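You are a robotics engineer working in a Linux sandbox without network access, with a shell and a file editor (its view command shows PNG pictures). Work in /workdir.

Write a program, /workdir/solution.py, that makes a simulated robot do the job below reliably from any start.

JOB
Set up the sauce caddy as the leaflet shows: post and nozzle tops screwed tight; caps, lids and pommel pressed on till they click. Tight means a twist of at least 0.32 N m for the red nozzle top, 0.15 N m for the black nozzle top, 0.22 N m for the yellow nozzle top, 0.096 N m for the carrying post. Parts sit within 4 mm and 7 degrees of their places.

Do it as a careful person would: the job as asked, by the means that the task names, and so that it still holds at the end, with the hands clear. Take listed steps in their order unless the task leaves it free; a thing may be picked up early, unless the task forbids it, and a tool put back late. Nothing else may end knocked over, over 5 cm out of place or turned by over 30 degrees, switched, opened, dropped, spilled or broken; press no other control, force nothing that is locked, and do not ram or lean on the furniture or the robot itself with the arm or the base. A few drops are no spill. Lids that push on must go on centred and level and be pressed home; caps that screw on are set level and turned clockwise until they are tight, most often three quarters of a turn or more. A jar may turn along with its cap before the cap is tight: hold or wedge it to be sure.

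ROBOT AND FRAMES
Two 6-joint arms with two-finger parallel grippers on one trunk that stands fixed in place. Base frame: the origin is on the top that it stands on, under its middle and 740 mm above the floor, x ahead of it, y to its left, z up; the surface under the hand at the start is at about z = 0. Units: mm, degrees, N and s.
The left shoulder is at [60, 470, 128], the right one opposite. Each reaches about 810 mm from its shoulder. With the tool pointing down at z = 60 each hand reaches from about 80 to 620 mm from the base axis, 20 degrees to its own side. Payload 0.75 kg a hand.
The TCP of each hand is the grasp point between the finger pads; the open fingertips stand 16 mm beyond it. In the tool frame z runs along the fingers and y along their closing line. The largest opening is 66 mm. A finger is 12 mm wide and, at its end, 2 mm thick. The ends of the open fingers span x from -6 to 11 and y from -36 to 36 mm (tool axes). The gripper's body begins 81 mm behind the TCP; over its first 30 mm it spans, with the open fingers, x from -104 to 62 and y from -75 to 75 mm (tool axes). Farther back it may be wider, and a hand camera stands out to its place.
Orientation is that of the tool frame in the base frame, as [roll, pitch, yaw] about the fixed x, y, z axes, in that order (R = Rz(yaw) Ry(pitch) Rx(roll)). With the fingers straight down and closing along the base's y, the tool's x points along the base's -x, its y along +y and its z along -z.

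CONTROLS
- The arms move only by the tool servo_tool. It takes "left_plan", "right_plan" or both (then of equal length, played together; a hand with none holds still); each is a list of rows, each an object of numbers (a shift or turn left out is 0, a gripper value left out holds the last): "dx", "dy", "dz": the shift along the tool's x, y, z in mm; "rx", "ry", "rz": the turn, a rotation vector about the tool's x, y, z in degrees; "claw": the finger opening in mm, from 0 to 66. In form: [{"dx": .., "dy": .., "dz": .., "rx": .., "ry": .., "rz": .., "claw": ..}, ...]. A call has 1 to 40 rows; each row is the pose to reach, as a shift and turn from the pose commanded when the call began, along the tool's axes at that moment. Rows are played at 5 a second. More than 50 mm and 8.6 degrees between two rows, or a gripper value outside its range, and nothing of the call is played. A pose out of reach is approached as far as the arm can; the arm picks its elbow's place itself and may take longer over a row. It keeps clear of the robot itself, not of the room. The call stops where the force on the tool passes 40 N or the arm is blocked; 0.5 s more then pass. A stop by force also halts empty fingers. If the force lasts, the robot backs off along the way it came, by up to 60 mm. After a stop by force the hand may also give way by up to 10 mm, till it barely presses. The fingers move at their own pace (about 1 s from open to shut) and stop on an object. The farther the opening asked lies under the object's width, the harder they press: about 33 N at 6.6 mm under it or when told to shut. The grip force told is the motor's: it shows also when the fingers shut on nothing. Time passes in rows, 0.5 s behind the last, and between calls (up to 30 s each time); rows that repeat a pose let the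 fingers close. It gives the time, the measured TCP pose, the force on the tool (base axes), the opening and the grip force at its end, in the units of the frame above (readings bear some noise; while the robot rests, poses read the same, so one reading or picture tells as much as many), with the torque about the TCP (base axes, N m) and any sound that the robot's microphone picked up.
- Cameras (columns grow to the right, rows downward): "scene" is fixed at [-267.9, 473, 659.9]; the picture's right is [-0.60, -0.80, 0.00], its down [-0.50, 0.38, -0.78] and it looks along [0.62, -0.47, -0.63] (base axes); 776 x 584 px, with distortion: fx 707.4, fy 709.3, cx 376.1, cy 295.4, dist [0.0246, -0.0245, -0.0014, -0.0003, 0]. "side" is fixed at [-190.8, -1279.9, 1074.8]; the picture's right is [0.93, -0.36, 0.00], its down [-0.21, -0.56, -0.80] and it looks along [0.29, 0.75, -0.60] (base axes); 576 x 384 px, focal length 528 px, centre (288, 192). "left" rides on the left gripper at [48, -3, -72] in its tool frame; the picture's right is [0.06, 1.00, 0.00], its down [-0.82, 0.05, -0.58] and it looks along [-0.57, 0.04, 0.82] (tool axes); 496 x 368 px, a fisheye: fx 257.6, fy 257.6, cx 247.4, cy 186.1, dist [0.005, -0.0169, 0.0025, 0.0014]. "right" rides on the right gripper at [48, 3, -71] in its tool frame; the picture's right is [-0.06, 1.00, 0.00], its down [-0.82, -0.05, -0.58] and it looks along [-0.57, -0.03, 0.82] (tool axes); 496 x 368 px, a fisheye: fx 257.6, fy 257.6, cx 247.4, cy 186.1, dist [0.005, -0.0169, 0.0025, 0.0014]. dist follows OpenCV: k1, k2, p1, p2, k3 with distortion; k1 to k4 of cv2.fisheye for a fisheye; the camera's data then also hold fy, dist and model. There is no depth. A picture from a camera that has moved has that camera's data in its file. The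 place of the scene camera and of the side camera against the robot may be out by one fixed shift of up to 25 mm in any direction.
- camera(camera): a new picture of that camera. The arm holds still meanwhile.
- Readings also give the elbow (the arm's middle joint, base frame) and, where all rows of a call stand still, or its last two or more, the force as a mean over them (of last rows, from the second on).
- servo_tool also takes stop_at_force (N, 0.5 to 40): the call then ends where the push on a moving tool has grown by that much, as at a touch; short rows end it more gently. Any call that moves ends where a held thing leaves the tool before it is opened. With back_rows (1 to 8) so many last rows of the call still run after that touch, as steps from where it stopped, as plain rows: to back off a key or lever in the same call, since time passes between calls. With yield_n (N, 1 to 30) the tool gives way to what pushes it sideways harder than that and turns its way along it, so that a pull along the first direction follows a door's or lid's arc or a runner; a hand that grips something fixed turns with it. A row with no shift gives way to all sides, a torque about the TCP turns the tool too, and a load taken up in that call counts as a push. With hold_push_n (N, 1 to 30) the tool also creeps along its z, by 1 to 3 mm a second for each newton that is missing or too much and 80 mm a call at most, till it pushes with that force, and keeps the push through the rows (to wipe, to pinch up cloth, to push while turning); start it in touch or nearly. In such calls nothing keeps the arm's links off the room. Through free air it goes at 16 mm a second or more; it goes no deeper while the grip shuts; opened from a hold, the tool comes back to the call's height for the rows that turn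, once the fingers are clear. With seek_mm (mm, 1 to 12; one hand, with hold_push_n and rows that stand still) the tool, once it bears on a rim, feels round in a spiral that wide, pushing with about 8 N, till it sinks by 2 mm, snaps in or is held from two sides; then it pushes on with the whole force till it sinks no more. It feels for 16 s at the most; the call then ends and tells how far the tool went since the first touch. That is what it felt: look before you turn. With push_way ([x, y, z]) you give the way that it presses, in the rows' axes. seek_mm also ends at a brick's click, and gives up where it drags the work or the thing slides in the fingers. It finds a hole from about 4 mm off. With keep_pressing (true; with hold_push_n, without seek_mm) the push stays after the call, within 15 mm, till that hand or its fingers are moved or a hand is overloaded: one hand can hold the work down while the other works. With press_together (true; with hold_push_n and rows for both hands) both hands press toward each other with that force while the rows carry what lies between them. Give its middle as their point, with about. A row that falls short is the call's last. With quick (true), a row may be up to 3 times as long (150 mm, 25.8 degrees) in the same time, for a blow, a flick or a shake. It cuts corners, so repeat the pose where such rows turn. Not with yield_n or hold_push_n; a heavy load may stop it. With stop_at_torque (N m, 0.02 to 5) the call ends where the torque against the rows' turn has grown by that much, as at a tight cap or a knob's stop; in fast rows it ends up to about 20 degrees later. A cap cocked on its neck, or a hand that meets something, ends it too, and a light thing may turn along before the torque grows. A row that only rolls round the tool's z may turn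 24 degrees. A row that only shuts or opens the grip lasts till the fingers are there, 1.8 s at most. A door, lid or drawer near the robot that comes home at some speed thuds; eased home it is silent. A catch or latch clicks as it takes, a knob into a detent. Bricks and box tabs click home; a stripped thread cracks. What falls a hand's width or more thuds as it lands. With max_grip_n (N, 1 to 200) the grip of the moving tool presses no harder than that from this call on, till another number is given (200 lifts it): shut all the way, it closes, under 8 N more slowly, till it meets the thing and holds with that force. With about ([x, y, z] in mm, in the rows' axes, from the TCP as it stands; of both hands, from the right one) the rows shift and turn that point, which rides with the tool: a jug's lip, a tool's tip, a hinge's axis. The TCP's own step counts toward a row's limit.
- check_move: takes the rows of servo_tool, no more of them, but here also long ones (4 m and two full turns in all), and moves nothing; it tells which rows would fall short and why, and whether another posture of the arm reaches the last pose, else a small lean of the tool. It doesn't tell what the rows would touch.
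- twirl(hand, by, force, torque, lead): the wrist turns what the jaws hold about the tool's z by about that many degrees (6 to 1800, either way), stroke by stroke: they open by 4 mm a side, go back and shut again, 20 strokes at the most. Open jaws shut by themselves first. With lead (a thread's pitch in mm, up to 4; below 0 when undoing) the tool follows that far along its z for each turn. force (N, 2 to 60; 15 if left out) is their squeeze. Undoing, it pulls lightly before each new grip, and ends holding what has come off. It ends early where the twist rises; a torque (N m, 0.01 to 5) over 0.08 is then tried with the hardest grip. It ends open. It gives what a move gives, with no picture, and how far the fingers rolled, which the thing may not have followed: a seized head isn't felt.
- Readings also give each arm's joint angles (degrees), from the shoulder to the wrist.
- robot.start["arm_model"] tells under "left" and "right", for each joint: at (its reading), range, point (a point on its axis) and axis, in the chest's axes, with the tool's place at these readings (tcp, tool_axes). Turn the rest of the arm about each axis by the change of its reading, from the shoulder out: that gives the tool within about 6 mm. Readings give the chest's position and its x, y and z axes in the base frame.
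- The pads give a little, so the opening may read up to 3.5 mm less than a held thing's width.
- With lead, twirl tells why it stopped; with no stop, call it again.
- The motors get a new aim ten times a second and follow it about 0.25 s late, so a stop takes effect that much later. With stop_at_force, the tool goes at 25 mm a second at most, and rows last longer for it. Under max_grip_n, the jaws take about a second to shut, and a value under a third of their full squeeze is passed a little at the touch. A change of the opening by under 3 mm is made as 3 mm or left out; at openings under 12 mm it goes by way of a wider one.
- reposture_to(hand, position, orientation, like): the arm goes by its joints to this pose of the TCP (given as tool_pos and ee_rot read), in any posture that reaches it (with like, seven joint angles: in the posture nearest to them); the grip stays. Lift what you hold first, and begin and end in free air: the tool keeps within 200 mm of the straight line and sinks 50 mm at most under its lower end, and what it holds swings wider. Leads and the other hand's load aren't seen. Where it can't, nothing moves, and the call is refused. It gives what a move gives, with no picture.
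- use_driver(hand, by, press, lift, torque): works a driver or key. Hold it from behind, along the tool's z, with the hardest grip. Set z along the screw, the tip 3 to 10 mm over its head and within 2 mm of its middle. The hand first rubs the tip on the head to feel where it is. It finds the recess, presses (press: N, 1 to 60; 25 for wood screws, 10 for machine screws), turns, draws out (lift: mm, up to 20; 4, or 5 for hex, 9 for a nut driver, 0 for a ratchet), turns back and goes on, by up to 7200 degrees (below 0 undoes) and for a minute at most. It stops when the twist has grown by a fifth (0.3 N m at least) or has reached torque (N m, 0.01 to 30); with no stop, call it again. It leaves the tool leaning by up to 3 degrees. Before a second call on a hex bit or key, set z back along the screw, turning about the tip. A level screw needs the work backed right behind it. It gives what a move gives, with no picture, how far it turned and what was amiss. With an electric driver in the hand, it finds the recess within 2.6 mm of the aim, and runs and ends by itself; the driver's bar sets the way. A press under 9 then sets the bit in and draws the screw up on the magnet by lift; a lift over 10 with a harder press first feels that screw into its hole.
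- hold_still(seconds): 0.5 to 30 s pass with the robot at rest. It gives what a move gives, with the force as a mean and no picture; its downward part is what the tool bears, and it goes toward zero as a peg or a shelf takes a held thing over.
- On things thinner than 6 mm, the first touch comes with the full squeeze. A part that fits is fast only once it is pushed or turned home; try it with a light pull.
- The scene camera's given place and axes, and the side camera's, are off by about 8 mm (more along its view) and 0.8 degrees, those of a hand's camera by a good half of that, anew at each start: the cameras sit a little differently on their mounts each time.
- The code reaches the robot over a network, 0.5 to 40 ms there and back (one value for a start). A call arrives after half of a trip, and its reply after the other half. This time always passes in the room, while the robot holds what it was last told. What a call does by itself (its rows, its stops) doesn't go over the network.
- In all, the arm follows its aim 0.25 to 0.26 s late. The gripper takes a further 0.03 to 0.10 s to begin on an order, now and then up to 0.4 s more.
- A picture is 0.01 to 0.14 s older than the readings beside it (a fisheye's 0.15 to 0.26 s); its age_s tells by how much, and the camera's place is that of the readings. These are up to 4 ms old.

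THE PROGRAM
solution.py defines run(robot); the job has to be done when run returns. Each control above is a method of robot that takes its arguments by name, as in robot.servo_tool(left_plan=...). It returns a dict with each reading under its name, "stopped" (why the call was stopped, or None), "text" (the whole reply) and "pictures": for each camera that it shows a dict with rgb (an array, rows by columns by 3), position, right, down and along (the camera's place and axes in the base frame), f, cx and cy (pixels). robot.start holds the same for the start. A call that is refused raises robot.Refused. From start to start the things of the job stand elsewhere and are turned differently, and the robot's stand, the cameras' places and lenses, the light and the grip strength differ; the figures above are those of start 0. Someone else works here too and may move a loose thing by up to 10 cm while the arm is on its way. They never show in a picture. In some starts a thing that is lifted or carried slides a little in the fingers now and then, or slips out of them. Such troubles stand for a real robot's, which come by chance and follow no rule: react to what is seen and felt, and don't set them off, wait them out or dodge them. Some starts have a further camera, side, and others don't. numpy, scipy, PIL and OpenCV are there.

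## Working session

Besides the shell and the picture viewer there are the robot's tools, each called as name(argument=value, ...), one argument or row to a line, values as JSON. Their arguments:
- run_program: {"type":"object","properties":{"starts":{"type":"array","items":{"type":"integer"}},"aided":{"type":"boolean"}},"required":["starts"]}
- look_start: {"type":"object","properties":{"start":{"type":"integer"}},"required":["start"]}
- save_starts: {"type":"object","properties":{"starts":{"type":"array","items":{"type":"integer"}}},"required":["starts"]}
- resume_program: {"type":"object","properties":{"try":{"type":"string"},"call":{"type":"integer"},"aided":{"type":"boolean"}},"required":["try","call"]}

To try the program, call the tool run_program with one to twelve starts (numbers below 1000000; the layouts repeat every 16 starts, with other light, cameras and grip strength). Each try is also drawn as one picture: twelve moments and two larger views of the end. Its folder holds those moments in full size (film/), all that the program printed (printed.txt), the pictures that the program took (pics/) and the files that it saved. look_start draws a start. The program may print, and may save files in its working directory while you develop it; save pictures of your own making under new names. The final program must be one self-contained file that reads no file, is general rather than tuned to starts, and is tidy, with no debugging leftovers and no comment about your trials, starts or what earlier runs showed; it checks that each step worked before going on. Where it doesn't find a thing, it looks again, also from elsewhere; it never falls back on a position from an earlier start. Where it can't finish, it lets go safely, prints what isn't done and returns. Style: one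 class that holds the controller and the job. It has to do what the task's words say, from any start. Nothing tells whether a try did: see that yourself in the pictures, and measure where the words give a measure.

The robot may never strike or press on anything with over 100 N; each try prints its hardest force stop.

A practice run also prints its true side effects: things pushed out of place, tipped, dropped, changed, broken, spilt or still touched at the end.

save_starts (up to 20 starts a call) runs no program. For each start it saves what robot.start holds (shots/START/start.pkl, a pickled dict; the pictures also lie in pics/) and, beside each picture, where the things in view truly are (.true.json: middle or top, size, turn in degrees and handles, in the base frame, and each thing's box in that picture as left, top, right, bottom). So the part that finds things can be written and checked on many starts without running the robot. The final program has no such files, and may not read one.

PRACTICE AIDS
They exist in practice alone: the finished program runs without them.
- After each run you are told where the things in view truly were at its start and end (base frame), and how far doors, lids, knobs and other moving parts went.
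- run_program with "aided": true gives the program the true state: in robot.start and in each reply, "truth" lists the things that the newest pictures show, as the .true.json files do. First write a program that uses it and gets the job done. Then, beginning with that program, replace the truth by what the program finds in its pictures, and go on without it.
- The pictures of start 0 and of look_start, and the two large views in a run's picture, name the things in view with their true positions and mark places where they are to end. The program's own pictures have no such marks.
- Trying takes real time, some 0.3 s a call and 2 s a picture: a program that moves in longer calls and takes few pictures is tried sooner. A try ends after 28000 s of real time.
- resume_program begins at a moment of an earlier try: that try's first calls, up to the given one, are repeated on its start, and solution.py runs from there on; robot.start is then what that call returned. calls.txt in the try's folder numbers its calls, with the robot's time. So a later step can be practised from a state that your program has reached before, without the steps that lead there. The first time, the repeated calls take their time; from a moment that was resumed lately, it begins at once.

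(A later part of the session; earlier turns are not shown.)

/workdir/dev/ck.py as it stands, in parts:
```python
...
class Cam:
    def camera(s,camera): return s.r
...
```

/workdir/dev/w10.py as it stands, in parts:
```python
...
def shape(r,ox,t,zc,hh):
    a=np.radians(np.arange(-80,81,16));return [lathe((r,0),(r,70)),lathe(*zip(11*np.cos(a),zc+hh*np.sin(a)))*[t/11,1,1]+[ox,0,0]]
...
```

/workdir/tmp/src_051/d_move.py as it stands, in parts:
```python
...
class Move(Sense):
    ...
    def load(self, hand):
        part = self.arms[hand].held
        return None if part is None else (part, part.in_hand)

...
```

```bash
cd /workdir; cat src/d_move.py
```

```text
from c_sense import *


def box_points(low, high, step=14.0):
    """Points on the faces of a box."""
    axes = [np.linspace(a, b, int(np.ceil((b - a) / step)) + 1) for a, b in zip(low, high)]
    points = np.array(np.meshgrid(*axes)).reshape(3, -1).T
    return points[((points == low) | (points == high)).any(1)]


PAD = np.array([0.5, 0, 10.5])
GRIP_WIDTH = {'post': 18, 'bottle': 48, 'nozzle': 40, 'cap': 14, 'pot': 49, 'lid': 57, 'spoon': 8,
              'pommel': 38}
# The +y finger with the jaws shut, in sections: z, x from and to, y from and to.
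FINGER = [(16.5, -2, 8, 0, 2), (11, -4, 9, 0.5, 4.5), (5, -6, 11, 1, 7), (-3, -9, 12, 2, 10.5),
          (-12, -12, 14, 3, 14.5), (-22, -16, 16, 4, 19), (-33, -20, 19, 5, 23),
          (-44, -24, 22, 6, 27), (-55, -28, 30, 7, 30), (-67, -30, 30, 7, 31), (-81, -30, 30, 7, 31)]
FINGER_POINTS = np.array([(x, y, z) for z, x0, x1, y0, y1 in FINGER[:-1]
                          for x in np.linspace(x0, x1, 3 + (z < -20)) for y in (y0, y1)])
HAND_BOXES = np.array([[(-28, -75, -110), (30, 75, -81)], [(38, -16, -92), (62, 16, -62)],
                       [(-104, -23, -135), (-58, 23, -85)], [(-58, -20, -140), (-28, 20, -110)],
                       [(-34, -38, -170), (36, 38, -110)]])
HAND_POINTS = np.vstack([box_points(*box, step) for box, step in zip(HAND_BOXES, (14, 14, 16, 20, 20))])
# The foot of the left arm as the robot keeps clear of it: x, y, radius, top.
ARM_FOOT = np.array([(60, 470, 114, 88), (60, 470, 82, 175), (-10, 470, 106, 120), (-80, 470, 106, 100)])
STIFFNESS = np.array([0.75, 5.0, 4.4, 0.18, 0.65, 0.18])  # N m a degree


def rod_distance(points, a, b):
    share = np.clip((points - a) @ (b - a) / ((b - a) @ (b - a)), 0, 1)
    return np.linalg.norm(points - a - share[..., None] * (b - a), axis=-1)


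def eased(count):
    share = np.arange(1, count + 1) / count
    return 0.55 * share + 0.45 * share ** 2 * (3 - 2 * share)


def joint_play(q):
    """By how much the joints sag under their aim, and by how much friction holds them back."""
    upper = np.radians(q[1])
    out = (59.55 * np.cos(upper) + 300 * np.sin(upper) + 300 * np.sin(upper + np.radians(q[2]))) / 100
    return (np.array([0, 0.05 - 0.23 * out, -0.45, 0, 0, 0]),
            np.array([0.12, 0.1 + 0.13 * out, 0.36, 0.14, 0.18, 0.12]))


class Trouble(Exception):
    """A step went wrong in a way that a new attempt may mend."""


class Move(Sense):
    # ------------------------------------------------------------ clearance

    def hand_points(self, gap):
        finger = FINGER_POINTS + gap / 2 * EY
        return np.vstack([finger, finger * [1, -1, 1], HAND_POINTS])

    def solids(self, hand, ignore):
        """The things that stand about, as cylinders: the middles of both ends, and the radius."""
        origin = self.origin(hand)
        posts = np.vstack([FEET, ARM_FOOT * [1, SIDE[hand], 1, 1]]) - [*origin[:2], 0, 0]
        rows = [(x, y, 0, x, y, top, r) for x, y, r, top in np.vstack([posts, self.fixtures()])]
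        for part in self.standing_about(*ignore):
            axis, foot = part.frame[:3, 2], part.frame[:3, 3]
            rows += [(*foot + piece[0][1] * axis, *foot + piece[-1][1] * axis, max(piece)[0])
                     for piece in PROFILES[part.kind]]
        return np.split(np.float32(rows), [3, 6], axis=1)

    def clearance(self, hand, q, gap, load=None, ignore=()):
        """Least distance between the arm, at each row of joint readings, and all else.

        load is a part and its pose in the tool frame; it counts as a piece of the arm.
        """
        arm = self.arms[hand]
        origin = self.origin(hand)
        elbow, wrist, _ = arm_points(hand, q + joint_errors(arm.model, q))
        local = self.hand_points(gap)
        if load is not None:
            local = np.vstack([local, carry(load[1], skin(load[0].kind, 14, 4))])
            ignore = (*ignore, load[0])
        points = carry(modelled(hand, q, arm.model), local)
        fore = wrist[:, None] + (elbow - wrist)[:, None] * np.linspace(0, 1, 9)[:, None] - origin
        points = np.concatenate([points, fore], 1)
        radii = np.float32(np.append(np.zeros(len(local)), [42, 42, 36, 33, 33, 36, 40, 45, 50]))
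        x, y, z = np.ascontiguousarray(np.moveaxis(points, -1, 0), np.float32)
        shelf = np.maximum(np.maximum(148 - x, y + 90), abs(z - 425) - 12)
        leaflet = np.maximum(np.maximum(178 + 0.445 * z - 0.89 * x, abs(y) - LEAFLET_EDGE), z - 285)
        outside = np.maximum(np.maximum(TRAY[0, 0] - x, x - TRAY[-1, 0]),
                             np.maximum(TRAY[0, 1] - y, y - TRAY[-1, 1]))
        rim = 1.8 + np.hypot(np.maximum(abs(outside + 2.5) - 2.5, 0), np.maximum(z - 11, 0))
        floor = z - floor_at(points) + np.append(10 * (local[:, 2] > -20), np.zeros(9))
        least = (np.min([shelf, leaflet, rim, floor, 390 - x], axis=0) - radii).min(1)

        a, b, radius = self.solids(hand, ignore)
        low, high = (np.stack([f(c, axis=1) for c in (x, y, z)], -1)[:, None] for f in (np.min, np.max))
        row, k = np.nonzero(((high > np.minimum(a, b) - radius - 45)
                             & (low < np.maximum(a, b) + radius + 45)).all(-1))
        apart = [c[row] - a[k, i, None] for i, c in enumerate((x, y, z))]
        along = sum(c * unit(b - a)[k, i, None] for i, c in enumerate(apart))
        side = np.sqrt(abs(sum(c * c for c in apart) - along ** 2)) - radius[k]
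        end = np.maximum(-along, along - np.linalg.norm(b - a, axis=1)[k, None])
        away = np.where(np.minimum(side, end) > 0, np.sqrt(side ** 2 + end ** 2), np.maximum(side, end))
        np.minimum.at(least, row, (away - radii).min(1))

        other = OTHER[hand]
        elbow, wrist, axes = arm_points(other, self.joints_for(other, self.rest_pose(other)))
        few = np.r_[0:len(local):4, -9:0]
        for a, b, radius in ((*POLE, 27), (elbow, wrist, 45), (wrist, wrist + 200 * axes[:, 2], 45),
                             (wrist + 85 * axes[:, 2], wrist + 90 * axes[:, 2], 110)):
            away = rod_distance(points[:, few] + origin, a, b) - radius - radii[few]
            least = np.minimum(least, away.min(1))
        return least

    def load(self, hand):
        part = self.arms[hand].held
        return None if part is None else (part, part.in_hand)

    def stretch(self, hand, a, b, step=8.0):
        """Joint readings from a to b, so dense that nothing on the hand skips more than step."""
        size = abs(b - a) @ np.radians([500, 500, 400, 150, 250, 110]) * 0.7
        return np.linspace(a, b, int(size / step) + 2)

    def route(self, hand, start, goal, gap, margin, patience, random_nodes=0):
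        """Corners of a clear path through joint space, or None."""
        load = self.load(hand)
        ends = self.clearance(hand, np.array([start, goal]), gap, load)
        ends_at = forward(hand, np.array([start, goal]))

        def clear(a, b):
            q = self.stretch(hand, a, b)
            apart = np.linalg.norm(forward(hand, q)[:, None, :3, 3] - ends_at[:, :3, 3], axis=-1)
            wanted = np.minimum(margin, (ends - 1.5 + 0.15 * apart).min(1))
            return all((self.clearance(hand, q[k], gap, load) >= wanted[k]).all()
                       for k in (slice(None, None, 6), slice(None)))

        def drawn_back(q):
            frame = forward(hand, q)
            inward = unit((shoulder(hand) - frame[:3, 3]) * [1, 1, 0])
            shifts = [up * EZ + back * inward for up in (25, 55, 90, 140, 200)
                      for back in (0, 25, 60, 110, 170)]
            shifts += [-far * frame[:3, 2] for far in (40, 90)]
            shifts += [far * frame[:3, 0] * [1, 1, 0] for far in (-70, -30, 30, 70)]
            trials = np.vstack([backward(hand, pose(np.array(shifts)) @ frame),
                                self.dice.normal(q, [6, 8, 8, 12, 12, 25], (random_nodes, 6))])
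            trials = trials[joint_room(trials) > 0]
            return trials[self.clearance(hand, trials, gap, load) > margin] if len(trials) else trials

        if clear(start, goal):
            return [goal]
        home = self.joints_for(hand, self.rest_pose(hand))
        nodes = np.vstack([start, goal, drawn_back(start), drawn_back(goal), home,
                           np.append(home[:5], start[5]), np.append(home[:5], goal[5])])
        costs = (abs(nodes[:, None] - nodes) * [1.5, 1.5, 1, 1, 1, 1]).max(-1) + 12
        checked = {(0, 1): False}
        costs[0, 1] = np.inf
        for _ in range(patience):
            total, before = dijkstra(np.where(np.isinf(costs), 0, costs), indices=0,
                                     return_predecessors=True)
            if np.isinf(total[1]):
                break
            chain = [1]
            while chain[0] != 0:
                chain.insert(0, before[chain[0]])
            for edge in zip(chain, chain[1:]):
                if edge not in checked:
                    checked[edge] = clear(*nodes[list(edge)])
                if not checked[edge]:
                    costs[edge] = np.inf
                    costs[[node for node in edge if node > 1]] += 4
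                    break
            else:
                return list(nodes[chain[1:]])
        return None

    def within_reach(self, hand, tools):
        """The poses, leaned a little about the pads where else the elbow would be nearly straight."""
        pads, axes = (tools @ pose(PAD))[..., :3, 3], tools[..., :3, :3]
        back = (200 + PAD[2]) * axes[..., 2]
        arm = pads - back + self.origin(hand) - shoulder(hand)
        lever = np.cross(back, unit(arm))
        excess = np.maximum(np.linalg.norm(arm, axis=-1) - 595, 0)
        lean = np.minimum(np.degrees(excess / (np.linalg.norm(lever, axis=-1) + 1)), 6)
        return pose(pads, about(unit(lever), lean) @ axes) @ pose(-PAD)

    def rest_pose(self, hand):
        return pose(np.array([235, 300 * SIDE[hand], 290]) - self.origin(hand), DOWN)

    # ------------------------------------------------------------ moving

    def call(self, tool, **arguments):
        try:
            self.now = getattr(self.robot, tool)(**arguments)
        except self.robot.Refused as refusal:
            raise Trouble(f'a move was refused: {refusal}') from None
        self.clicked |= any(word in str(self.now.get('heard')) for word in ('click', 'snap'))
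        return self.now

    def anchor(self, hand):
        """Makes the robot's commanded pose known again, in free air."""
        self.arms[hand].aim, self.arms[hand].adrift = self.reading(hand), False
        with contextlib.suppress(Trouble):
            self.call('reposture_to', hand=hand,
                      position=[float(v) for v in self.now[hand + '_tool_pos']],
                      orientation=[float(v) for v in self.now[hand + '_ee_rot']])

    def send(self, hand, aims, claw=None, **options):
        """Plays commanded poses; tells whether all of them were played."""
        arm, poses = self.arms[hand], [self.arms[hand].aim]
        for aim in aims:
            twist = twist_between(poses[-1], aim)
            count = int(max(np.linalg.norm(twist[:3]) / 48, np.linalg.norm(twist[3:]) / 8.0)) + 1
            poses += list(nudged(poses[-1], np.arange(1, count + 1)[:, None] / count * twist))
        poses = np.array(poses[1:])
        while len(poses):
            rows = twist_between(np.eye(4), inverse(arm.aim) @ poses[:40])
            jumps = np.linalg.norm(np.diff(rows[:, 3:], axis=0), axis=1)
            rows = rows[:1 + np.append(jumps > 8.55, True).argmax()]
            plan = [dict(zip(('dx', 'dy', 'dz', 'rx', 'ry', 'rz'), map(float, row))) for row in rows]
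            if claw is not None:
                plan[0]['claw'] = float(np.clip(claw, 0, OPEN))
            reply = self.call('servo_tool', **{hand + '_plan': plan}, **options)
            arm.aim, poses = poses[len(rows) - 1], poses[len(rows):]
            short = reply['stopped'] or 'out of reach' in reply['text']
            if short:
                arm.aim, arm.adrift = self.reading(hand), True
            self.check_gap(hand)
            if short:
                return False
        return True

    def check_gap(self, hand):
        arm, part = self.arms[hand], self.arms[hand].held
        if part is not None and self.gap(hand) < GRIP_WIDTH[part.kind] / 2:
            arm.held, part.frame, part.in_hand = None, self.tool(hand) @ part.in_hand, None
            raise Trouble(f'the {part.name} has slipped out')

    def follow(self, hand, path, rest=0, free=True, strain=0.0, **options):
        """Leads the joints through these readings, with an aim ahead to beat their friction.

        In free air it learns from where they end how far off their aim is just now.
        """
        arm, aims = self.arms[hand], []
        start = held = self.joints(hand)
        way, run = arm.way * [0, 0.8, 0.8, 0, 0, 0], np.zeros(6)
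        for q in path:
            step = np.where(abs(q - held) > 0.02, q - held, 0)
            run = np.where(step * run < 0, 0, run) + step
            way, held = np.where(run, np.sign(run), way), held + step
            sag, friction = joint_play(q)
            way = np.where(abs(strain) > 0.3 * friction, np.sign(strain), way)
            aims.append(forward(hand, q + sag + arm.drift + way * friction + strain))
        played, arm.way = self.send(hand, aims + aims[-1:] * rest, **options), np.sign(way)
        if played and free and not self.bears(hand):
            lead, moved = backward(hand, arm.aim) - self.joints(hand) - sag, self.joints(hand) - start
            arm.drift = np.where((moved * way > 0.05) | (abs(run) > 0.8),
                                 lead - np.sign(way) * friction,
                                 np.clip(arm.drift, lead - friction, lead + friction))
        return played

    def travel(self, hand, goal, claw=None, rest=1):
        """Takes the tool to a pose by a path that is clear of everything."""
        arm, other = self.arms[hand], self.arms[OTHER[hand]]
        if not other.parked:
            self.park(OTHER[hand])
        arm.parked = False
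        if arm.adrift:
            self.anchor(hand)
        arm.drift = 0.6 * arm.drift
        here, there = self.joints(hand), self.joints_for(hand, goal)
        gap = max(self.gap(hand), claw or 0)
        routes = (self.route(hand, here, there, gap, *care)
                  for care in ((14, 40), (8, 80), (3, 200), (2, 400, 60)))
        corners = joint_room(there) > -1 and next(filter(None, routes), None)
        if not corners:
            raise Trouble('no clear way for the arm')
        path = []
        for a, b in zip([here] + corners, corners):
            whole = forward(hand, np.linspace(a, b, 9))
            steps = 8 * twist_between(whole[:-1], whole[1:])
            count = max(np.linalg.norm(steps[:, :3], axis=1).max() / 34,
                        np.linalg.norm(steps[:, 3:], axis=1).max() / 6.2, abs(b - a).max() / 9)
            path += list(a + (b - a) * eased(int(count) + 1)[:, None])
        if not self.follow(hand, path, claw=claw, rest=rest):
            raise Trouble('the arm was stopped on its way')

    def park(self, hand):
        self.travel(hand, self.rest_pose(hand), rest=0)
        self.arms[hand].parked = True

    def slide(self, hand, goal, step=12.0, **options):
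        """Takes the tool toward a pose in a straight line, as far as the arm reaches."""
        here = self.tool(hand)
        twist = twist_between(here, goal)
        count = int(max(np.linalg.norm(twist[:3]) / step, np.linalg.norm(twist[3:]) / 5)) + 1
        path = self.joints_for(hand, self.within_reach(hand, nudged(here, eased(count)[:, None] * twist)))
        path = path[:np.append(joint_room(path) > -4, False).argmin()]
        return len(path) > 0 and self.follow(hand, path, **options)

    def miss(self, hand, goal, point=10 * EZ):
        """How far a point that rides with the tool is from where the goal would have it."""
        return carry(self.tool(hand), point[None])[0] - carry(goal, point[None])[0]

    def bears(self, hand):
        """Whether the tool is pushed upward by more than the joints' friction explains."""
        return self.now[hand + '_force'][2] > 10.5

    def settle(self, hand, goal, point=10 * EZ, within=(0.5, 0.5, 0.8), tries=8):
        """Corrects the tool till that point is where the goal has it, or over what is in the way."""
        for _ in range(tries):
            miss = self.miss(hand, goal, point)
            if self.bears(hand) and miss[2] < 6:
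                goal = raised(goal, max(miss[2], 0) + 1.5)
            elif (abs(miss) < within).all():
                break
            self.slide(hand, goal)

    def claw(self, hand, opening, rows=2, **options):
        self.send(hand, [self.arms[hand].aim] * rows, claw=opening, **options)
        return self.gap(hand)

    def roll(self, hand, by, step=20.0, rest=0, **options):
        """Turns the last joint alone, clockwise as seen along the tool; tells if it got there."""
        arm = self.arms[hand]
        count = int(np.ceil(abs(by) / step))
        rows = [{'rz': float(by * min(k + 1, count) / count)} for k in range(count + rest)]
        stopped = self.call('servo_tool', **{hand + '_plan': rows}, **options)['stopped']
        arm.aim = self.reading(hand) if stopped else arm.aim @ pose(rotation=about(EZ, by))
        return not stopped

    def rolled(self, hand):
        """The last joint's angle, clockwise as seen along the tool."""
        return -SIDE[hand] * self.joints(hand)[5]

    def bear(self, hand, goal, force, point=PAD, **options):
        """Strains the joints so that the tool, if it is held at the goal, exerts this force."""
        q, model, spot = self.joints_for(hand, goal), self.arms[hand].model, pose(point)
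        here = modelled(hand, q, model) @ spot
        levers = twist_between(here, modelled(hand, q + 0.01 * np.eye(6), model) @ spot) / 0.01
        strain = np.degrees(levers[:, :3] @ force) / 1000 / STIFFNESS
        return self.follow(hand, [q], free=False, strain=strain, **options)

    def twist(self, hand):
        """The torque with which the wrist turns clockwise."""
        return -float(self.reading(hand)[:3, 2] @ self.now[hand + '_moment'])
```

```bash
cd /workdir; cat src/c_sense.py; cat dev/replay.py; cat dev/wrapper.py; cat dev/t99.py
```

```text
from b_vision import *
# ---------------------------------------------------------------- the robot and its job

# An arm's model: joint offsets, sag at shoulder and elbow, flaws of the links, origin of the caddy.
MODEL_GUESS = np.r_[np.zeros(6), 0.04, 0.04, np.zeros(42), 280, -30, 0]
MODEL_SPREAD = np.r_[0.8, 0.4, 0.4, 2.5, 2, 2.5, 0.1, 0.15, np.repeat(6 * [0.55, 0.11] + [0.7, 0.2], 3),
                     200, 200, 1.5]
POSE_NOISE = np.diag(np.repeat([0.35, 0.07], 3) ** 2)


def joint_errors(model, q):
    errors = model[..., :6] + np.zeros_like(q)
    fore = np.sin(np.radians(q[..., 1] + q[..., 2]))
    errors[..., 1] += model[..., 6] * (np.sin(np.radians(q[..., 1] + 11)) + fore) / 1.5
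    errors[..., 2] += model[..., 7] * fore
    return errors


def modelled(hand, q, model):
    """Where the tool truly is at these joint readings."""
    return pose(-model[..., -3:]) @ flawed(hand, q + joint_errors(model, q), model[..., 8:-3])


SAUCES = {'yellow': -40, 'black': 40, 'red': 120}
RELISHES = {'green': 120, 'orange': 40, 'blue': -40}
SPOONS = {'first': ((150, 15), (-55, -118)), 'second': ((150, 65), (0, -118)),
          'third': ((150, 115), (55, -118))}
POST_STAND = (150, -55)
# The rings, sockets and stud on the plate, and the holders on the tray: x, y, radius, top.
FIXTURES = np.array([(50, y, 28.7, 43) for y in SAUCES.values()]
                    + [(-50, y, 29.5, 29) for y in RELISHES.values()]
                    + [(*socket, 8.5, 45) for _, socket in SPOONS.values()] + [(0, 0, 3, 27)])
HOLDERS = [(*holder, 9, 31) for holder, _ in SPOONS.values()] + [(*POST_STAND, 3, 22)]
# The feet of the arms and of the camera pole, in the base frame.
FEET = [(60, 470, 112, 75), (60, -470, 112, 75), (0, 0, 52, 100)]
POLE = np.array([(0, 0, 60), (-200, 0, 690.0)])
LEAFLET_EDGE = 235
LYING = about(EZ, np.arange(0, 360, 30.0))[..., 0]


def first(pair):
    return pair[0]


class Sense:
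    def __init__(self, robot):
        self.robot, self.now = robot, robot.start
        self.arms = {hand: SimpleNamespace(model=MODEL_GUESS, told_mount=None, mount=None, mount_fits=[],
                                           view=None, sights=[], aim=self.reading(hand), adrift=True,
                                           drift=np.zeros(6), way=np.zeros(6), held=None,
                                           parked=True) for hand in SIDE}
        self.parts = {}
        self.gains = {hand: np.ones(3) for hand in SIDE}
        self.plate, self.plate_touched, self.clicked = np.eye(4), False, False
        self.dice, self.whim = np.random.default_rng(0), 0.0
        self.add_part('post', 'grey', place=(0, 0, 18), holder=POST_STAND)
        for colour, y in SAUCES.items():
            self.add_part(f'{colour} bottle', colour, place=(50, y, PLATE_TOP))
        for kind, carrier in (('nozzle', 'bottle'), ('cap', 'nozzle')):
            for colour in SAUCES:
                self.add_part(f'{colour} {kind}', colour, carrier=f'{colour} {carrier}')
        for colour, y in RELISHES.items():
            self.add_part(f'{colour} pot', colour, place=(-50, y, PLATE_TOP))
        for colour in RELISHES:
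            self.add_part(f'{colour} lid', colour, carrier=f'{colour} pot')
        for name, (holder, socket) in SPOONS.items():
            self.add_part(f'{name} spoon', 'grey', place=(*socket, PLATE_TOP), holder=holder)
        self.add_part('pommel', 'brown', carrier='post')

    def add_part(self, name, colour, place=None, carrier=None, holder=None):
        """Notes a part, in the leaflet's order; it belongs on a place of the plate or on a carrier.

        Post and spoons come in holders that are part of the tray.
        """
        stand = holder and pose([*holder, TRAY_FLOOR])
        self.parts[name] = SimpleNamespace(name=name, kind=name.split()[-1], colour=colour, place=place,
                                           carrier=carrier, stand=stand, frame=stand, in_hand=None,
                                           last_seen=None, seen_close=False, missed_at=[], sure=False,
                                           placed=False, clicked=False, done=False)

    def standing_about(self, *except_for):
        """The parts whose places are known and that no hand holds."""
        return [part for part in self.parts.values() if part.frame is not None
                and part.in_hand is None and not any(part is other for other in except_for)]

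    def fixtures(self):
        on_plate = FIXTURES.copy()
        on_plate[:, :2] = carry(self.plate, FIXTURES[:, :3])[:, :2]
        return np.vstack([on_plate, HOLDERS])

    # ------------------------------------------------------------ readings and calibration

    def reading(self, hand):
        rotation = Rotation.from_euler('xyz', self.now[hand + '_ee_rot'], degrees=True)
        return pose(self.now[hand + '_tool_pos'], rotation.as_matrix())

    def joints(self, hand):
        return backward(hand, self.reading(hand))

    def gap(self, hand):
        return self.now[hand + '_finger_gap']

    def origin(self, hand):
        """Where the caddy's frame lies in the base frame, as this arm reckons."""
        return self.arms[hand].model[-3:]

    def tool(self, hand):
        return modelled(hand, self.joints(hand), self.arms[hand].model)

    def joints_for(self, hand, frames):
        """The joint readings at which the tool truly is at these poses."""
        model, frames = self.arms[hand].model, pose(self.origin(hand)) @ frames
        q = backward(hand, frames)
        q = backward(hand, frames @ inverse(flawed(hand, q, model[8:-3])) @ forward(hand, q))
        return q - joint_errors(model, q)

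    def calibrate(self, hand):
        """Fits the arm's model to all camera poses that were measured so far."""
        arm = self.arms[hand]
        q, cameras, weights = (np.array(column) for column in zip(*arm.sights))
        prior = np.diag(1 / MODEL_SPREAD ** 2)
        changes = 0.001 * np.eye(len(prior) + 1, len(prior), -1)[:, None]
        for step in range(4 if len(q) < 8 else 2):
            errors = twist_between(cameras, modelled(hand, q, arm.model + changes) @ arm.mount)
            error, slopes = errors[0], np.moveaxis(errors[1:] - errors[0], 0, -1) / 0.001
            size = np.einsum('ni,nij,nj->n', error, weights, error)
            trust = 1 / (1 + size / 12) if step or len(q) >= 8 else np.ones(len(q))
            weighted = np.swapaxes(slopes, 1, 2) @ weights * trust[:, None, None]
            pull = (weighted @ error[..., None]).sum(0)[:, 0] + prior @ (arm.model - MODEL_GUESS)
            arm.model = arm.model - np.linalg.solve((weighted @ slopes).sum(0) + prior, pull)

    def snap(self, hand):
        """A picture of a hand's camera, in the tool's frame."""
        arm = self.arms[hand]
        shot = self.robot.camera(camera=hand)['pictures'][hand]
        view = SimpleNamespace(rgb=shot['rgb'], hand=hand, gap=self.gap(hand), masks={},
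                               focus=np.array([shot['f'], shot['fy']]),
                               centre=np.array([shot['cx'], shot['cy']]),
                               lens=np.append(np.flip(shot['dist']), 1))
        if arm.told_mount is None:
            axes = Rotation.from_matrix(np.array([shot['right'], shot['down'], shot['along']]).T)
            arm.told_mount = inverse(self.reading(hand)) @ pose(shot['position'], axes.as_matrix())
        if len(arm.mount_fits) < 5:
            arm.mount_fits.append(twist_between(arm.told_mount, fit_mount(view, arm.told_mount)))
            arm.mount = nudged(arm.told_mount, np.median(arm.mount_fits, axis=0))
        view.q, view.camera = self.joints(hand), arm.mount
        rows, columns = np.indices(view.rgb.shape[:2])
        rim = np.hypot(columns - view.centre[0], rows - view.centre[1]) > 262
        rim[:2] = rim[-2:] = rim[:, :2] = rim[:, -2:] = True
        view.free = np.uint8(~rim & (silhouette(view, finger_bodies(view.gap), 2) == 0))
        arm.view = view
        return view

    def place_view(self, view):
        arm = self.arms[view.hand]
        view.tool = modelled(view.hand, view.q, arm.model)
        view.camera = view.tool @ arm.mount

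    def follow_plate(self, view, usable):
        """Notes how far the caddy, with all that stands on it, has slid on the tray."""
        plate = search_plate(view, usable, self.plate)
        if plate is None:
            return
        plate, _, _ = fit_camera(view, usable, plate, [0.5, 0.5, 0.6, 0.1, 0.1, 0.1, 1, 1, 0.35], (7, 5, 4, 3))
        for part in self.standing_about():
            if part.placed:
                part.frame = plate @ inverse(self.plate) @ part.frame
        self.plate = plate

    def look(self, hand):
        """Takes a picture and improves the calibration with the tray and plate in it."""
        arm, view = self.arms[hand], self.snap(hand)
        self.place_view(view)
        things = [b for part in self.standing_about() for b in bodies(part)] + self.held_bodies(view)
        usable = view.free & (1 - silhouette(view, things, 3))
        if not arm.sights:
            view.camera = pose(search_tray(view)) @ view.camera
            spread, reaches, needed = [30, 30, 8, 3, 3, 3], (25, 25, 20, 20, 15, 15, 10, 10), 140
        elif len(arm.sights) < 4:
            spread, reaches, needed = [5, 5, 3, 1, 1, 1], (16, 16, 12, 10), 60
        else:
            spread, reaches, needed = [2, 2, 2, 0.5, 0.5, 0.5], (), 30
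        if self.plate_touched:
            self.follow_plate(view, usable)
        _, weight, view.agree = fit_camera(view, usable, self.plate, spread + [1e-3] * 3,
                                           reaches + (7, 5, 4, 3, 3))
        if view.agree >= needed:
            softened = np.linalg.solve(np.eye(6) + weight @ POSE_NOISE, weight)
            arm.sights.append((view.q, view.camera, softened))
            self.calibrate(hand)
        self.place_view(view)
        bare = silhouette(view, [TRAY]) & usable & (1 - silhouette(view, [carry(self.plate, PLATE)], 4))
        if np.count_nonzero(bare) > 3000 and view.agree >= needed:
            tray = np.median(view.rgb[bare > 0], axis=0)
            gain = TRAY_COLOUR / tray
            if tray.max() > 245:
                gain = self.gains[hand] / self.gains[hand][2] * gain[2]
            self.gains[hand] = gain
        view.gain = self.gains[hand]
        return view

    # ------------------------------------------------------------ finding things

    def held_bodies(self, view):
        part = self.arms[view.hand].held
        return [] if part is None else bodies(part, view.tool @ part.in_hand)

    def usable(self, view, part):
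        """The pixels where no other known thing hides the part or could be taken for it."""
        if part.in_hand is not None:
            alike = [b for other in self.standing_about() if other.colour == part.colour for b in bodies(other)]
            return view.free & (1 - silhouette(view, alike, 1))
        eye, hiding = view.camera[:3, 3], self.held_bodies(view)
        distance = np.inf if part.frame is None else np.linalg.norm(middle(part) - eye)
        for other in self.standing_about(part):
            alike = other.colour == part.colour or part.colour in ('black', 'brown')
            if alike or np.linalg.norm(middle(other) - eye) < distance and other.kind != 'spoon':
                hiding += bodies(other)
        if part.colour == 'black':
            origin = self.origin(view.hand)
            hiding += [lathe((r, 0), (r, top)) + [x, y, 0] - origin for x, y, r, top in FEET]
            elbow = arm_points(view.hand, view.q)[0]
            for a, b, r in ((*POLE, 24), (shoulder(view.hand), elbow, 50),
                            (shoulder(view.hand) - 90 * EZ, shoulder(view.hand), 62),
                            (shoulder(view.hand) - [190, 0, 90], shoulder(view.hand) - 90 * EZ, 62)):
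                joints = np.linspace(a, b, 4) - origin
                hiding += [np.vstack([r * BALL + c, r * BALL + d]) for c, d in zip(joints, joints[1:])]
            hiding += [lathe((6, 20), (6, top)) + [x, y, 0] for x, y, r, top in self.fixtures() if r < 10]
        return view.free & (1 - silhouette(view, hiding, 1))

    def search(self, part, views, spots, toppled=False):
        """The best resting pose for a part in these views, and how well it agrees with them."""
        usables, found = [self.usable(view, part) for view in views], [(0.0, None)]
        spots = spots[(spots[:, 0] < TRAY[-1, 0]) | (abs(spots[:, 1]) > LEAFLET_EDGE)]
        families = [[EZ, *LYING[:6]]] if part.kind == 'cap' else [[EZ], LYING][:1 + toppled]
        for k, axes in enumerate(families):
            for frame in likely_poses(part, views, usables, spots, axes):
                score, frame = self.search_near(part, views, usables, frame, [frame[:3, 2]], 9.0)
                doubted = any(np.linalg.norm(middle(part, frame) - spot) < 15 for spot in part.missed_at)
                among_shadows = part.colour == 'black' and floor_at(middle(part, frame)) == PLATE_TOP
                found.append((score - 0.08 * k - 0.2 * doubted - 0.15 * among_shadows, frame))
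        return max(found, key=first)

    def search_near(self, part, views, usables, frame, axes, radius):
        """The same within a radius around a pose."""
        if part.colour == 'black':
            views = [shaded(view, bodies(part, frame), usable) for view, usable in zip(views, usables)]
        spots = middle(part, frame) + level_grid(radius, 1.5)
        rough = [best_trial(part, resting(part.kind, spots, axis), views, usables) for axis in axes]
        found = []
        for _, frame in sorted(rough, key=first)[-3:]:
            spread = [20, 20, 0.35, 0.01, 0.01, 30 if abs(frame[2, 2]) < 0.7 else 0.01]
            frame, share = fit_part(part, frame, views, usables, spread)
            found.append(((agreement(part, frame, views, usables) + share) / 2, frame))
        return max(found, key=first)
"replays the pictures of a run without a log through Job.look"
from ck import *
import json
from PIL import Image
TM={h:a.told_mount for h,a in load('047_start61','end').arms.items()}
class R:
    def __init__(s): s.start={f'{h}_{k}':v for h in SIDE for k,v in dict(tool_pos=[300,200*SIDE[h],280],ee_rot=[180,0,180],finger_gap=66).items()}
    def camera(s,camera): return {'pictures':{camera:s.shot}}
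def feed(c,f,gap):
    h=f[:-4].split('_')[-1];j=json.load(open(f[:-4]+'.json'));j['rgb']=np.array(Image.open(f).convert('RGB'));c.robot.shot=j
    cam=pose(j['position'],Rotation.from_matrix(np.array([j['right'],j['down'],j['along']]).T).as_matrix());t=cam@inverse(TM[h])
    c.now={**c.now,h+'_tool_pos':t[:3,3],h+'_ee_rot':Rotation.from_matrix(t[:3,:3]).as_euler('xyz',degrees=True),h+'_finger_gap':gap}
    v=c.look(h);v.n=int(f.split('/')[-1].split('_')[0]);return v
def pics(run,h): return sorted(glob.glob(f'/workdir/runs/{run}/pics/*_{h}.png'),key=lambda f:int(f.split('/')[-1].split('_')[0]))[1:]
import sys; sys.path[:0]=['/workdir/src','/workdir/dev']
from f_steps import *
from harness import *
def run(robot):
    whole(Job,robot)
from replay import *
c=Job(R());p=c.parts['post']
for h in('left','right'):
  for f in pics('048_start73',h):
    n=int(f.split('/')[-1].split('_')[0])
    if n>(19 if h=='left' else 133): break
    if n==123:
        g=pose(-PAD)@inverse(v.tool)@p.stand;g=pose(rotation=swing(g[:3,2],unit(g[:3,2]*[1,0,1])))@g;g[1,3]=0;p.in_hand=pose(PAD)@g;c.arms[h].held=p
    v=feed(c,f,16.5 if n>=123 else 40 if n in(117,119) else 66)
    if n>=123: c.check_hold(h,v)
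c.arms['right'].parked=False
d={k:v for k,v in vars(c).items() if k!='robot'};pickle.dump((113,d),open('../tmp/ck_73.pkl','wb'))
```

```bash
cd /workdir; wc -l runs/051_start90/calls.txt; head -c 1500 runs/051_start90/calls.txt; ls runs/051_start90/pics | wc -l; ls runs/051_start90/pics | head; cat dev/y1.py; cat dev/v1.py; cat dev/sheetrun.py
```

```text
924 runs/051_start90/calls.txt
1 0.8 s reposture_to
2 1.7 s servo_tool
3 2.5 s reposture_to
4 3.8 s servo_tool
5 4.8 s servo_tool
6 4.8 s camera
7 8.3 s servo_tool
8 8.3 s camera
9 11.8 s servo_tool
10 11.9 s camera
11 15.3 s servo_tool
12 15.3 s camera
13 19.5 s servo_tool
14 19.5 s camera
15 21.3 s servo_tool
16 21.4 s camera
17 27.4 s servo_tool
18 29.3 s servo_tool
19 29.4 s camera
20 31.3 s servo_tool
21 31.3 s camera
22 34.8 s servo_tool
23 34.8 s camera
24 38.7 s servo_tool
25 38.7 s camera
26 40.8 s servo_tool
27 40.8 s camera
28 47.5 s servo_tool
29 52.1 s servo_tool
30 52.2 s camera
31 55.3 s servo_tool
32 55.4 s camera
33 63.2 s servo_tool
34 63.2 s camera
35 64.6 s servo_tool
36 64.7 s camera
37 65.5 s servo_tool
38 66.2 s servo_tool
39 66.9 s servo_tool
40 68.3 s servo_tool
41 69.6 s servo_tool
42 76.5 s servo_tool
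43 81.4 s servo_tool
44 81.4 s camera
45 82.7 s servo_tool
46 84.0 s servo_tool
47 85.5 s servo_tool
48 85.6 s camera
49 89.0 s servo_tool
50 89.1 s camera
51 90.5 s servo_tool
52 90.6 s camera
53 91.4 s servo_tool
54 92.7 s servo_tool
55 94.0 s servo_tool
56 101.3 s servo_tool
57 101.3 s camera
58 102.6 s servo_tool
59 103.9 s servo_tool
60 105.5 s servo_tool
61 105.5 s camera
62 111.1 s servo_tool
63 111.1 s camera
64 116.6 s servo_tool
65 116.6 s camera
66 120.7 s servo_tool
67 120.8 s camera
68 127.6 s servo_tool
69 127.6 s camera
70 129.6 s servo_tool
71 129.6 s camera
72 136.5 s servo_tool
73 140.2 s servo_tool
74 140.3 s camera
75 147.2 s servo_tool
76 148.1 s servo_tool
77 1438
000_left.json
000_left.png
000_right.json
000_right.png
000_scene.json
000_scene.png
000_side.json
000_side.png
006_left.json
006_left.png
from ck import *
D=pickle.load(open(f'/workdir/runs/{sys.argv[1]}/log.pkl','rb'))
a,b=int(sys.argv[2]),int(sys.argv[3])
for e in D['log']:
    if a<=e['n']<=b and e['name']!='camera':
        r=e['r'];k=e['k']
        h='left' if 'left_plan' in k or k.get('hand')=='left' else 'right'
        p=k.get(h+'_plan',[{}])
        print(e['n'],e['name'],h[0],len(p),{x:round(y,1) for x,y in p[-1].items()},{x:y for x,y in k.items() if 'plan' not in x},'q',r[h+'_joint angles'],'gap',r[h+'_finger_gap'],'F',r[h+'_force'],'M',r[h+'_moment'],r['clock'])
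from u1 import *
from PIL import Image
import sys
def pics(run,names,k=1.3,cols=3):
    ims=[cv2.resize(np.array(Image.open(f).convert('RGB')),None,fx=k,fy=k,interpolation=cv2.INTER_CUBIC) for f in names]
    save('../tmp/a.png',sheet(ims,cols))
if __name__=='__main__':
    run=sys.argv[1];fs=sorted(glob.glob(f'../runs/{run}/pics/*.png'));fs=[f for f in fs if '/000_' not in f]
    a,b=int(sys.argv[2]),int(sys.argv[3]) if len(sys.argv)>3 else None
    fs=fs[a:b];print([f.split('/')[-1] for f in fs]);pics(run,fs,1.3 if len(fs)>4 else 1.6,3 if len(fs)>4 else 2)
import cv2,numpy as np,glob,sys
run,a,b=sys.argv[1],int(sys.argv[2]),int(sys.argv[3]);k=float(sys.argv[4]) if len(sys.argv)>4 else .48
num=lambda f:int(f.split('/')[-1].split('_')[0])
fs=sorted((f for f in glob.glob(f'/workdir/runs/{run}/pics/*.png') if a<=num(f)<=b),key=num);ims=[];cols=int(1920/(496*k))
for f in fs:
    im=cv2.resize(cv2.imread(f),(int(496*k),int(368*k)),interpolation=cv2.INTER_AREA);cv2.putText(im,f.split('/')[-1][:5],(5,18),0,.55,(0,255,255),2);ims.append(im)
while len(ims)%cols: ims.append(0*ims[0])
cv2.imwrite('/workdir/tmp/a.png',np.vstack([np.hstack(ims[i:i+cols]) for i in range(0,len(ims),cols)]))
```

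```bash
cd /workdir/dev; export OMP_NUM_THREADS=1 OPENBLAS_NUM_THREADS=1; cat > t100.py <<'E'
import sys,glob,json
run=sys.argv[1]
calls=[l.split() for l in open(f'/workdir/runs/{run}/calls.txt')]
cams=[c for c in calls if c[-1]=='camera']
num=lambda f:int(f.split('/')[-1].split('_')[0])
fs=sorted((f for f in glob.glob(f'/workdir/runs/{run}/pics/*.json') if num(f)>0),key=num)
print(len(cams),len(fs))
for c,f in zip(cams,fs):
    if float(sys.argv[2])<=float(c[1])<=float(sys.argv[3]): print(c[0],c[1],f.split('/')[-1],[round(x) for x in json.load(open(f))['position']])
E
python t100.py 051_start90 400 800
```

```text
215 215
224 405.6 260_right.json [306, -177, 159]
233 415.2 269_right.json [293, -215, 144]
236 423.4 273_left.json [367, 281, 208]
239 425.8 276_left.json [377, 278, 158]
243 432.4 280_left.json [325, 50, 208]
253 442.5 290_left.json [328, 58, 212]
255 446.7 293_left.json [478, 443, 209]
258 449.1 296_left.json [475, 441, 161]
263 456.0 301_left.json [358, 101, 217]
270 463.8 308_left.json [362, 104, 221]
272 468.6 310_left.json [304, 264, 138]
274 470.0 312_left.json [304, 266, 102]
280 477.3 319_left.json [102, 57, 114]
284 481.5 323_left.json [106, 57, 130]
287 488.9 326_right.json [103, 8, 134]
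290 491.1 329_right.json [107, 8, 93]
296 499.0 336_right.json [309, -45, 241]
345 577.2 387_right.json [368, -124, 228]
348 586.9 391_left.json [206, 288, 126]
350 588.2 393_left.json [211, 282, 91]
355 595.2 398_left.json [254, 45, 223]
401 666.7 446_right.json [260, -53, 298]
403 668.8 448_right.json [272, -122, 313]
406 676.6 451_left.json [408, 129, 228]
409 684.8 454_left.json [292, 284, 369]
411 688.2 457_left.json [231, 151, 346]
413 691.7 459_left.json [268, 230, 345]
415 695.7 461_left.json [279, 302, 373]
417 697.6 463_left.json [168, 195, 368]
421 706.3 467_right.json [250, -333, 358]
423 710.2 469_right.json [308, -272, 364]
425 714.1 471_right.json [282, -368, 364]
427 716.1 473_right.json [151, -323, 361]
429 720.3 475_right.json [297, -127, 313]
432 727.5 479_left.json [328, 80, 266]
434 733.9 481_left.json [323, 266, 348]
436 737.3 483_left.json [242, 182, 330]
438 740.8 485_left.json [254, 167, 353]
440 745.0 487_left.json [335, 229, 352]
442 746.7 489_left.json [228, 206, 355]
445 754.8 492_right.json [302, -369, 347]
447 758.6 494_right.json [256, -209, 344]
449 762.5 496_right.json [359, -321, 348]
451 765.4 498_right.json [135, -392, 341]
453 770.0 501_right.json [255, -135, 303]
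456 775.6 504_left.json [280, 68, 266]
458 780.7 506_left.json [228, 251, 334]
460 783.5 508_left.json [349, 208, 313]
462 787.0 510_left.json [261, 124, 337]
464 791.5 512_left.json [354, 303, 336]
466 794.4 514_left.json [110, 167, 334]
```

```bash
cd /workdir/dev; export OMP_NUM_THREADS=1 OPENBLAS_NUM_THREADS=1; python sheetrun.py 051_start90 387 451 0.96; sed -n 355,405p ../runs/051_start90/calls.txt | awk '{printf "%s:%s:%s ", $1,$2,substr($4,1,3)}'
```

```text
355:595.2:cam 356:597.4:ser 357:598.1:ser 358:598.9:ser 359:599.6:ser 360:600.4:ser 361:601.7:ser 362:602.8:ser 363:604.2:ser 364:605.1:ser 365:607.4:ser 366:608.3:ser 367:609.1:ser 368:610.2:ser 369:610.9:ser 370:616.5:ser 371:617.6:ser 372:618.6:ser 373:621.9:ser 374:623.0:ser 375:623.8:ser 376:624.5:ser 377:625.7:ser 378:626.4:ser 379:632.0:ser 380:633.1:ser 381:634.0:ser 382:637.2:ser 383:638.3:ser 384:639.1:ser 385:640.2:ser 386:640.9:ser 387:647.9:ser 388:649.4:ser 389:650.3:ser 390:651.5:ser 391:652.6:ser 392:653.4:ser 393:654.1:ser 394:655.0:ser 395:655.7:ser 396:657.4:ser 397:658.8:ser 398:659.9:ser 399:663.9:ser 400:666.7:ser 401:666.7:cam 402:668.8:ser 403:668.8:cam 404:671.6:ser 405:676.6:ser 
```

View /workdir/tmp/a.png

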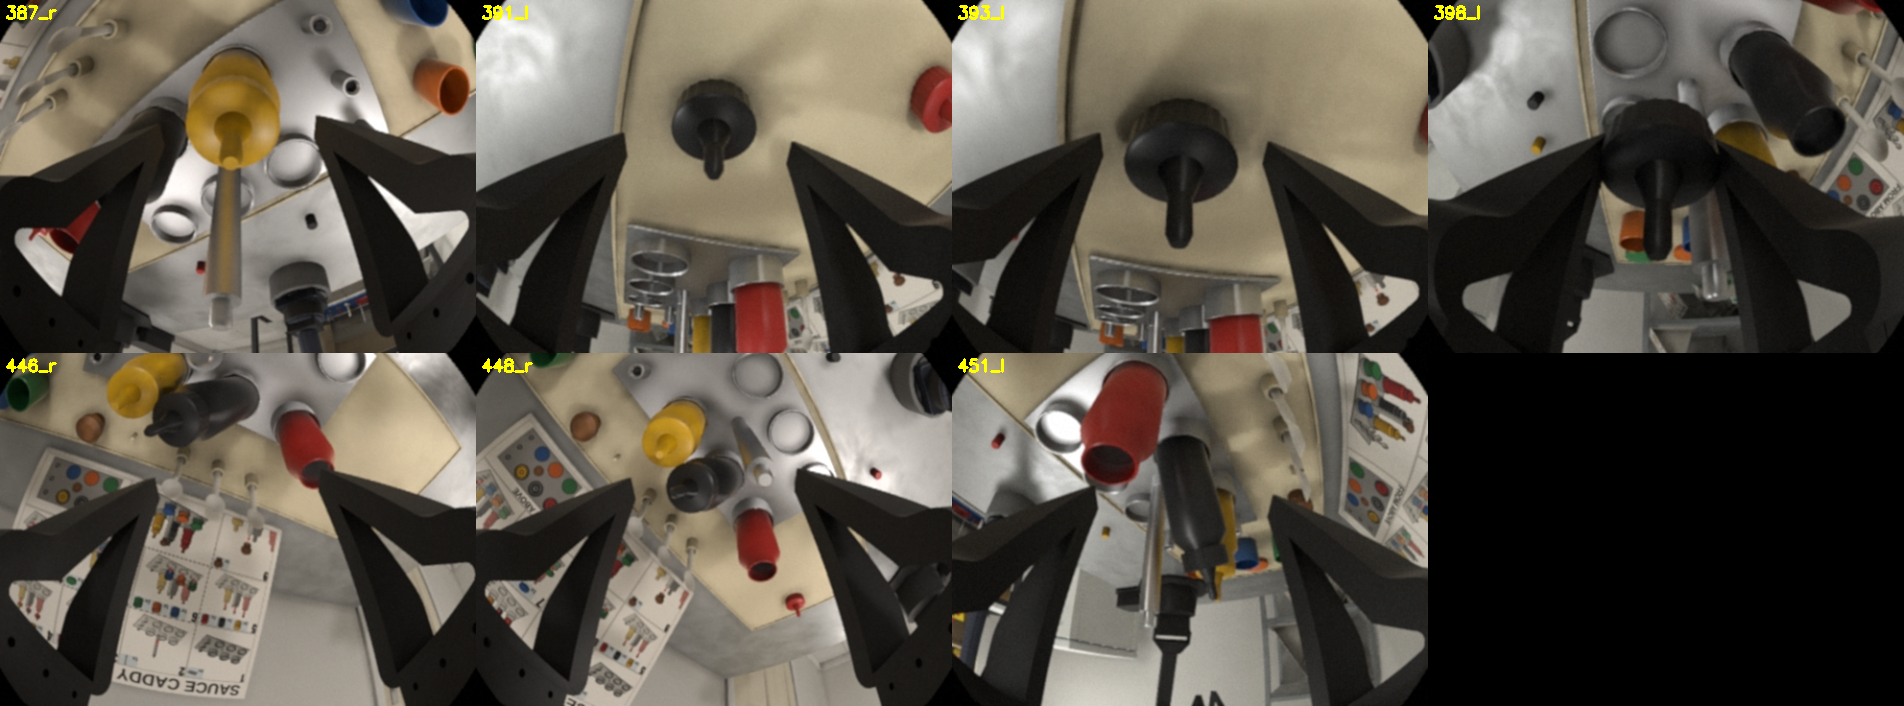

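```bash
cd /workdir
cat > solution.py <<'E'
def run(robot):
    s=robot.start
    print({k:v for k,v in s.items() if k.startswith('left') or k in('clock','stopped')})
    robot.camera(camera='left');robot.camera(camera='scene');robot.camera(camera='right')
E
```

```text
(no output)
```

resume_program(
  try="051_start90",
  call=389,
)

```text
start 90: the program ran to its end; ended at 650 s after 3 calls; force stops 0; side effects: caddy top black is still touched; caddy bottle black does not stay where it was left; caddy top black does not stay where it was left; picture: runs/052_start90/film.png
truly, at the start (base frame, mm): red squeeze bottle middle [476.0, 393.0, 57.0], turned -156.0 degrees; black squeeze bottle middle [431.0, 245.0, 66.0], turned -123.0 degrees; yellow squeeze bottle middle [141.0, 250.0, 57.0], turned 120.0 degrees; green relish pot middle [393.0, -280.0, 31.0], turned -7.0 degrees; relish spoon middle [427.0, 60.0, 60.0], turned -90.0 degrees; orange relish pot middle [227.0, -275.0, 31.0], turned -90.0 degrees; relish spoon middle [427.0, 10.0, 60.0], turned -90.0 degrees; blue relish pot middle [317.0, -275.0, 31.0], turned -90.0 degrees; relish spoon middle [427.0, -40.0, 60.0], turned -90.0 degrees; red nozzle top middle [345.0, 288.0, 31.0], turned -80.0 degrees; red tip cap middle [143.0, 49.0, 7.0], turned 19.0 degrees; black nozzle top middle [227.0, 218.0, 31.0], turned -90.0 degrees; black tip cap middle [315.0, 373.0, 7.0], turned 158.0 degrees; yellow nozzle top middle [317.0, 218.0, 31.0], turned -90.0 degrees; yellow tip cap middle [391.0, 172.0, 16.0], turned -68.0 degrees; green pot lid middle [227.0, -392.0, 15.0], turned -22.0 degrees
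truly, at the end (base frame, mm): red squeeze bottle middle [327.0, 63.0, 72.0], turned 159.0 degrees; black squeeze bottle middle [325.0, -8.0, 101.0], turned 62.0 degrees; yellow squeeze bottle middle [325.0, -96.0, 72.0], turned -59.0 degrees; green relish pot middle [393.0, -280.0, 31.0], turned -7.0 degrees; relish spoon middle [427.0, 60.0, 60.0], turned -90.0 degrees; orange relish pot middle [227.0, -275.0, 31.0], turned -90.0 degrees; relish spoon middle [427.0, 10.0, 60.0], turned -90.0 degrees; blue relish pot middle [317.0, -275.0, 31.0], turned -90.0 degrees; relish spoon middle [427.0, -40.0, 60.0], turned -90.0 degrees; red nozzle top middle [345.0, 288.0, 31.0], turned -80.0 degrees; red tip cap middle [127.0, 106.0, 9.0], turned -57.0 degrees; black nozzle top middle [325.0, -9.0, 168.0], turned 152.0 degrees; black tip cap middle [125.0, -75.0, 9.0], turned -156.0 degrees; yellow nozzle top middle [325.0, -96.0, 138.0], turned 126.0 degrees; yellow tip cap middle [112.0, -135.0, 9.0], turned 56.0 degrees; green pot lid middle [227.0, -392.0, 15.0], turned -22.0 degrees
{'stopped': None, 'clock': 650.3, 'left_tool_pos': [327.4, -11.7, 166.6], 'left_ee_rot': [177.9, -0.2, 15.9], 'left_force': [5.8, -11.2, -1.9], 'left_moment': [0.01, -0.15, 0.02], 'left_finger_gap': 52.1, 'left_grip_force': 0.0, 'left_joint angles': [60.9, 43.7, 0.0, 34.3, 0.2, 99.9, -103.2], 'left_elbow': [182.0, 250.9, 304.0], "left joints allow a turn about the tool's z of": [70.0, -270.0]}
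```

```bash
cd /workdir/dev; ls ../runs/052_start90 ../runs/052_start90/pics; cat ../solution.py; python - <<'E'
import cv2,glob,numpy as np
fs=sorted(glob.glob('/workdir/runs/052_start90/pics/*.png'));print(fs[-4:])
ims=[cv2.imread(f) for f in fs[-3:]]
ims=[cv2.resize(i,(int(i.shape[1]*500/i.shape[0]),500),interpolation=cv2.INTER_CUBIC) for i in ims]
cv2.imwrite('/workdir/tmp/a.png',np.hstack(ims))
E
```

```text
../runs/052_start90:
calls.txt
film
film.png
pics
printed.txt
solution.py

../runs/052_start90/pics:
435_left.json
435_left.png
436_scene.json
436_scene.png
437_right.json
437_right.png
def run(robot):
    s=robot.start
    print({k:v for k,v in s.items() if k.startswith('left') or k in('clock','stopped')})
    robot.camera(camera='left');robot.camera(camera='scene');robot.camera(camera='right')
['/workdir/runs/052_start90/pics/435_left.png', '/workdir/runs/052_start90/pics/436_scene.png', '/workdir/runs/052_start90/pics/437_right.png']
```

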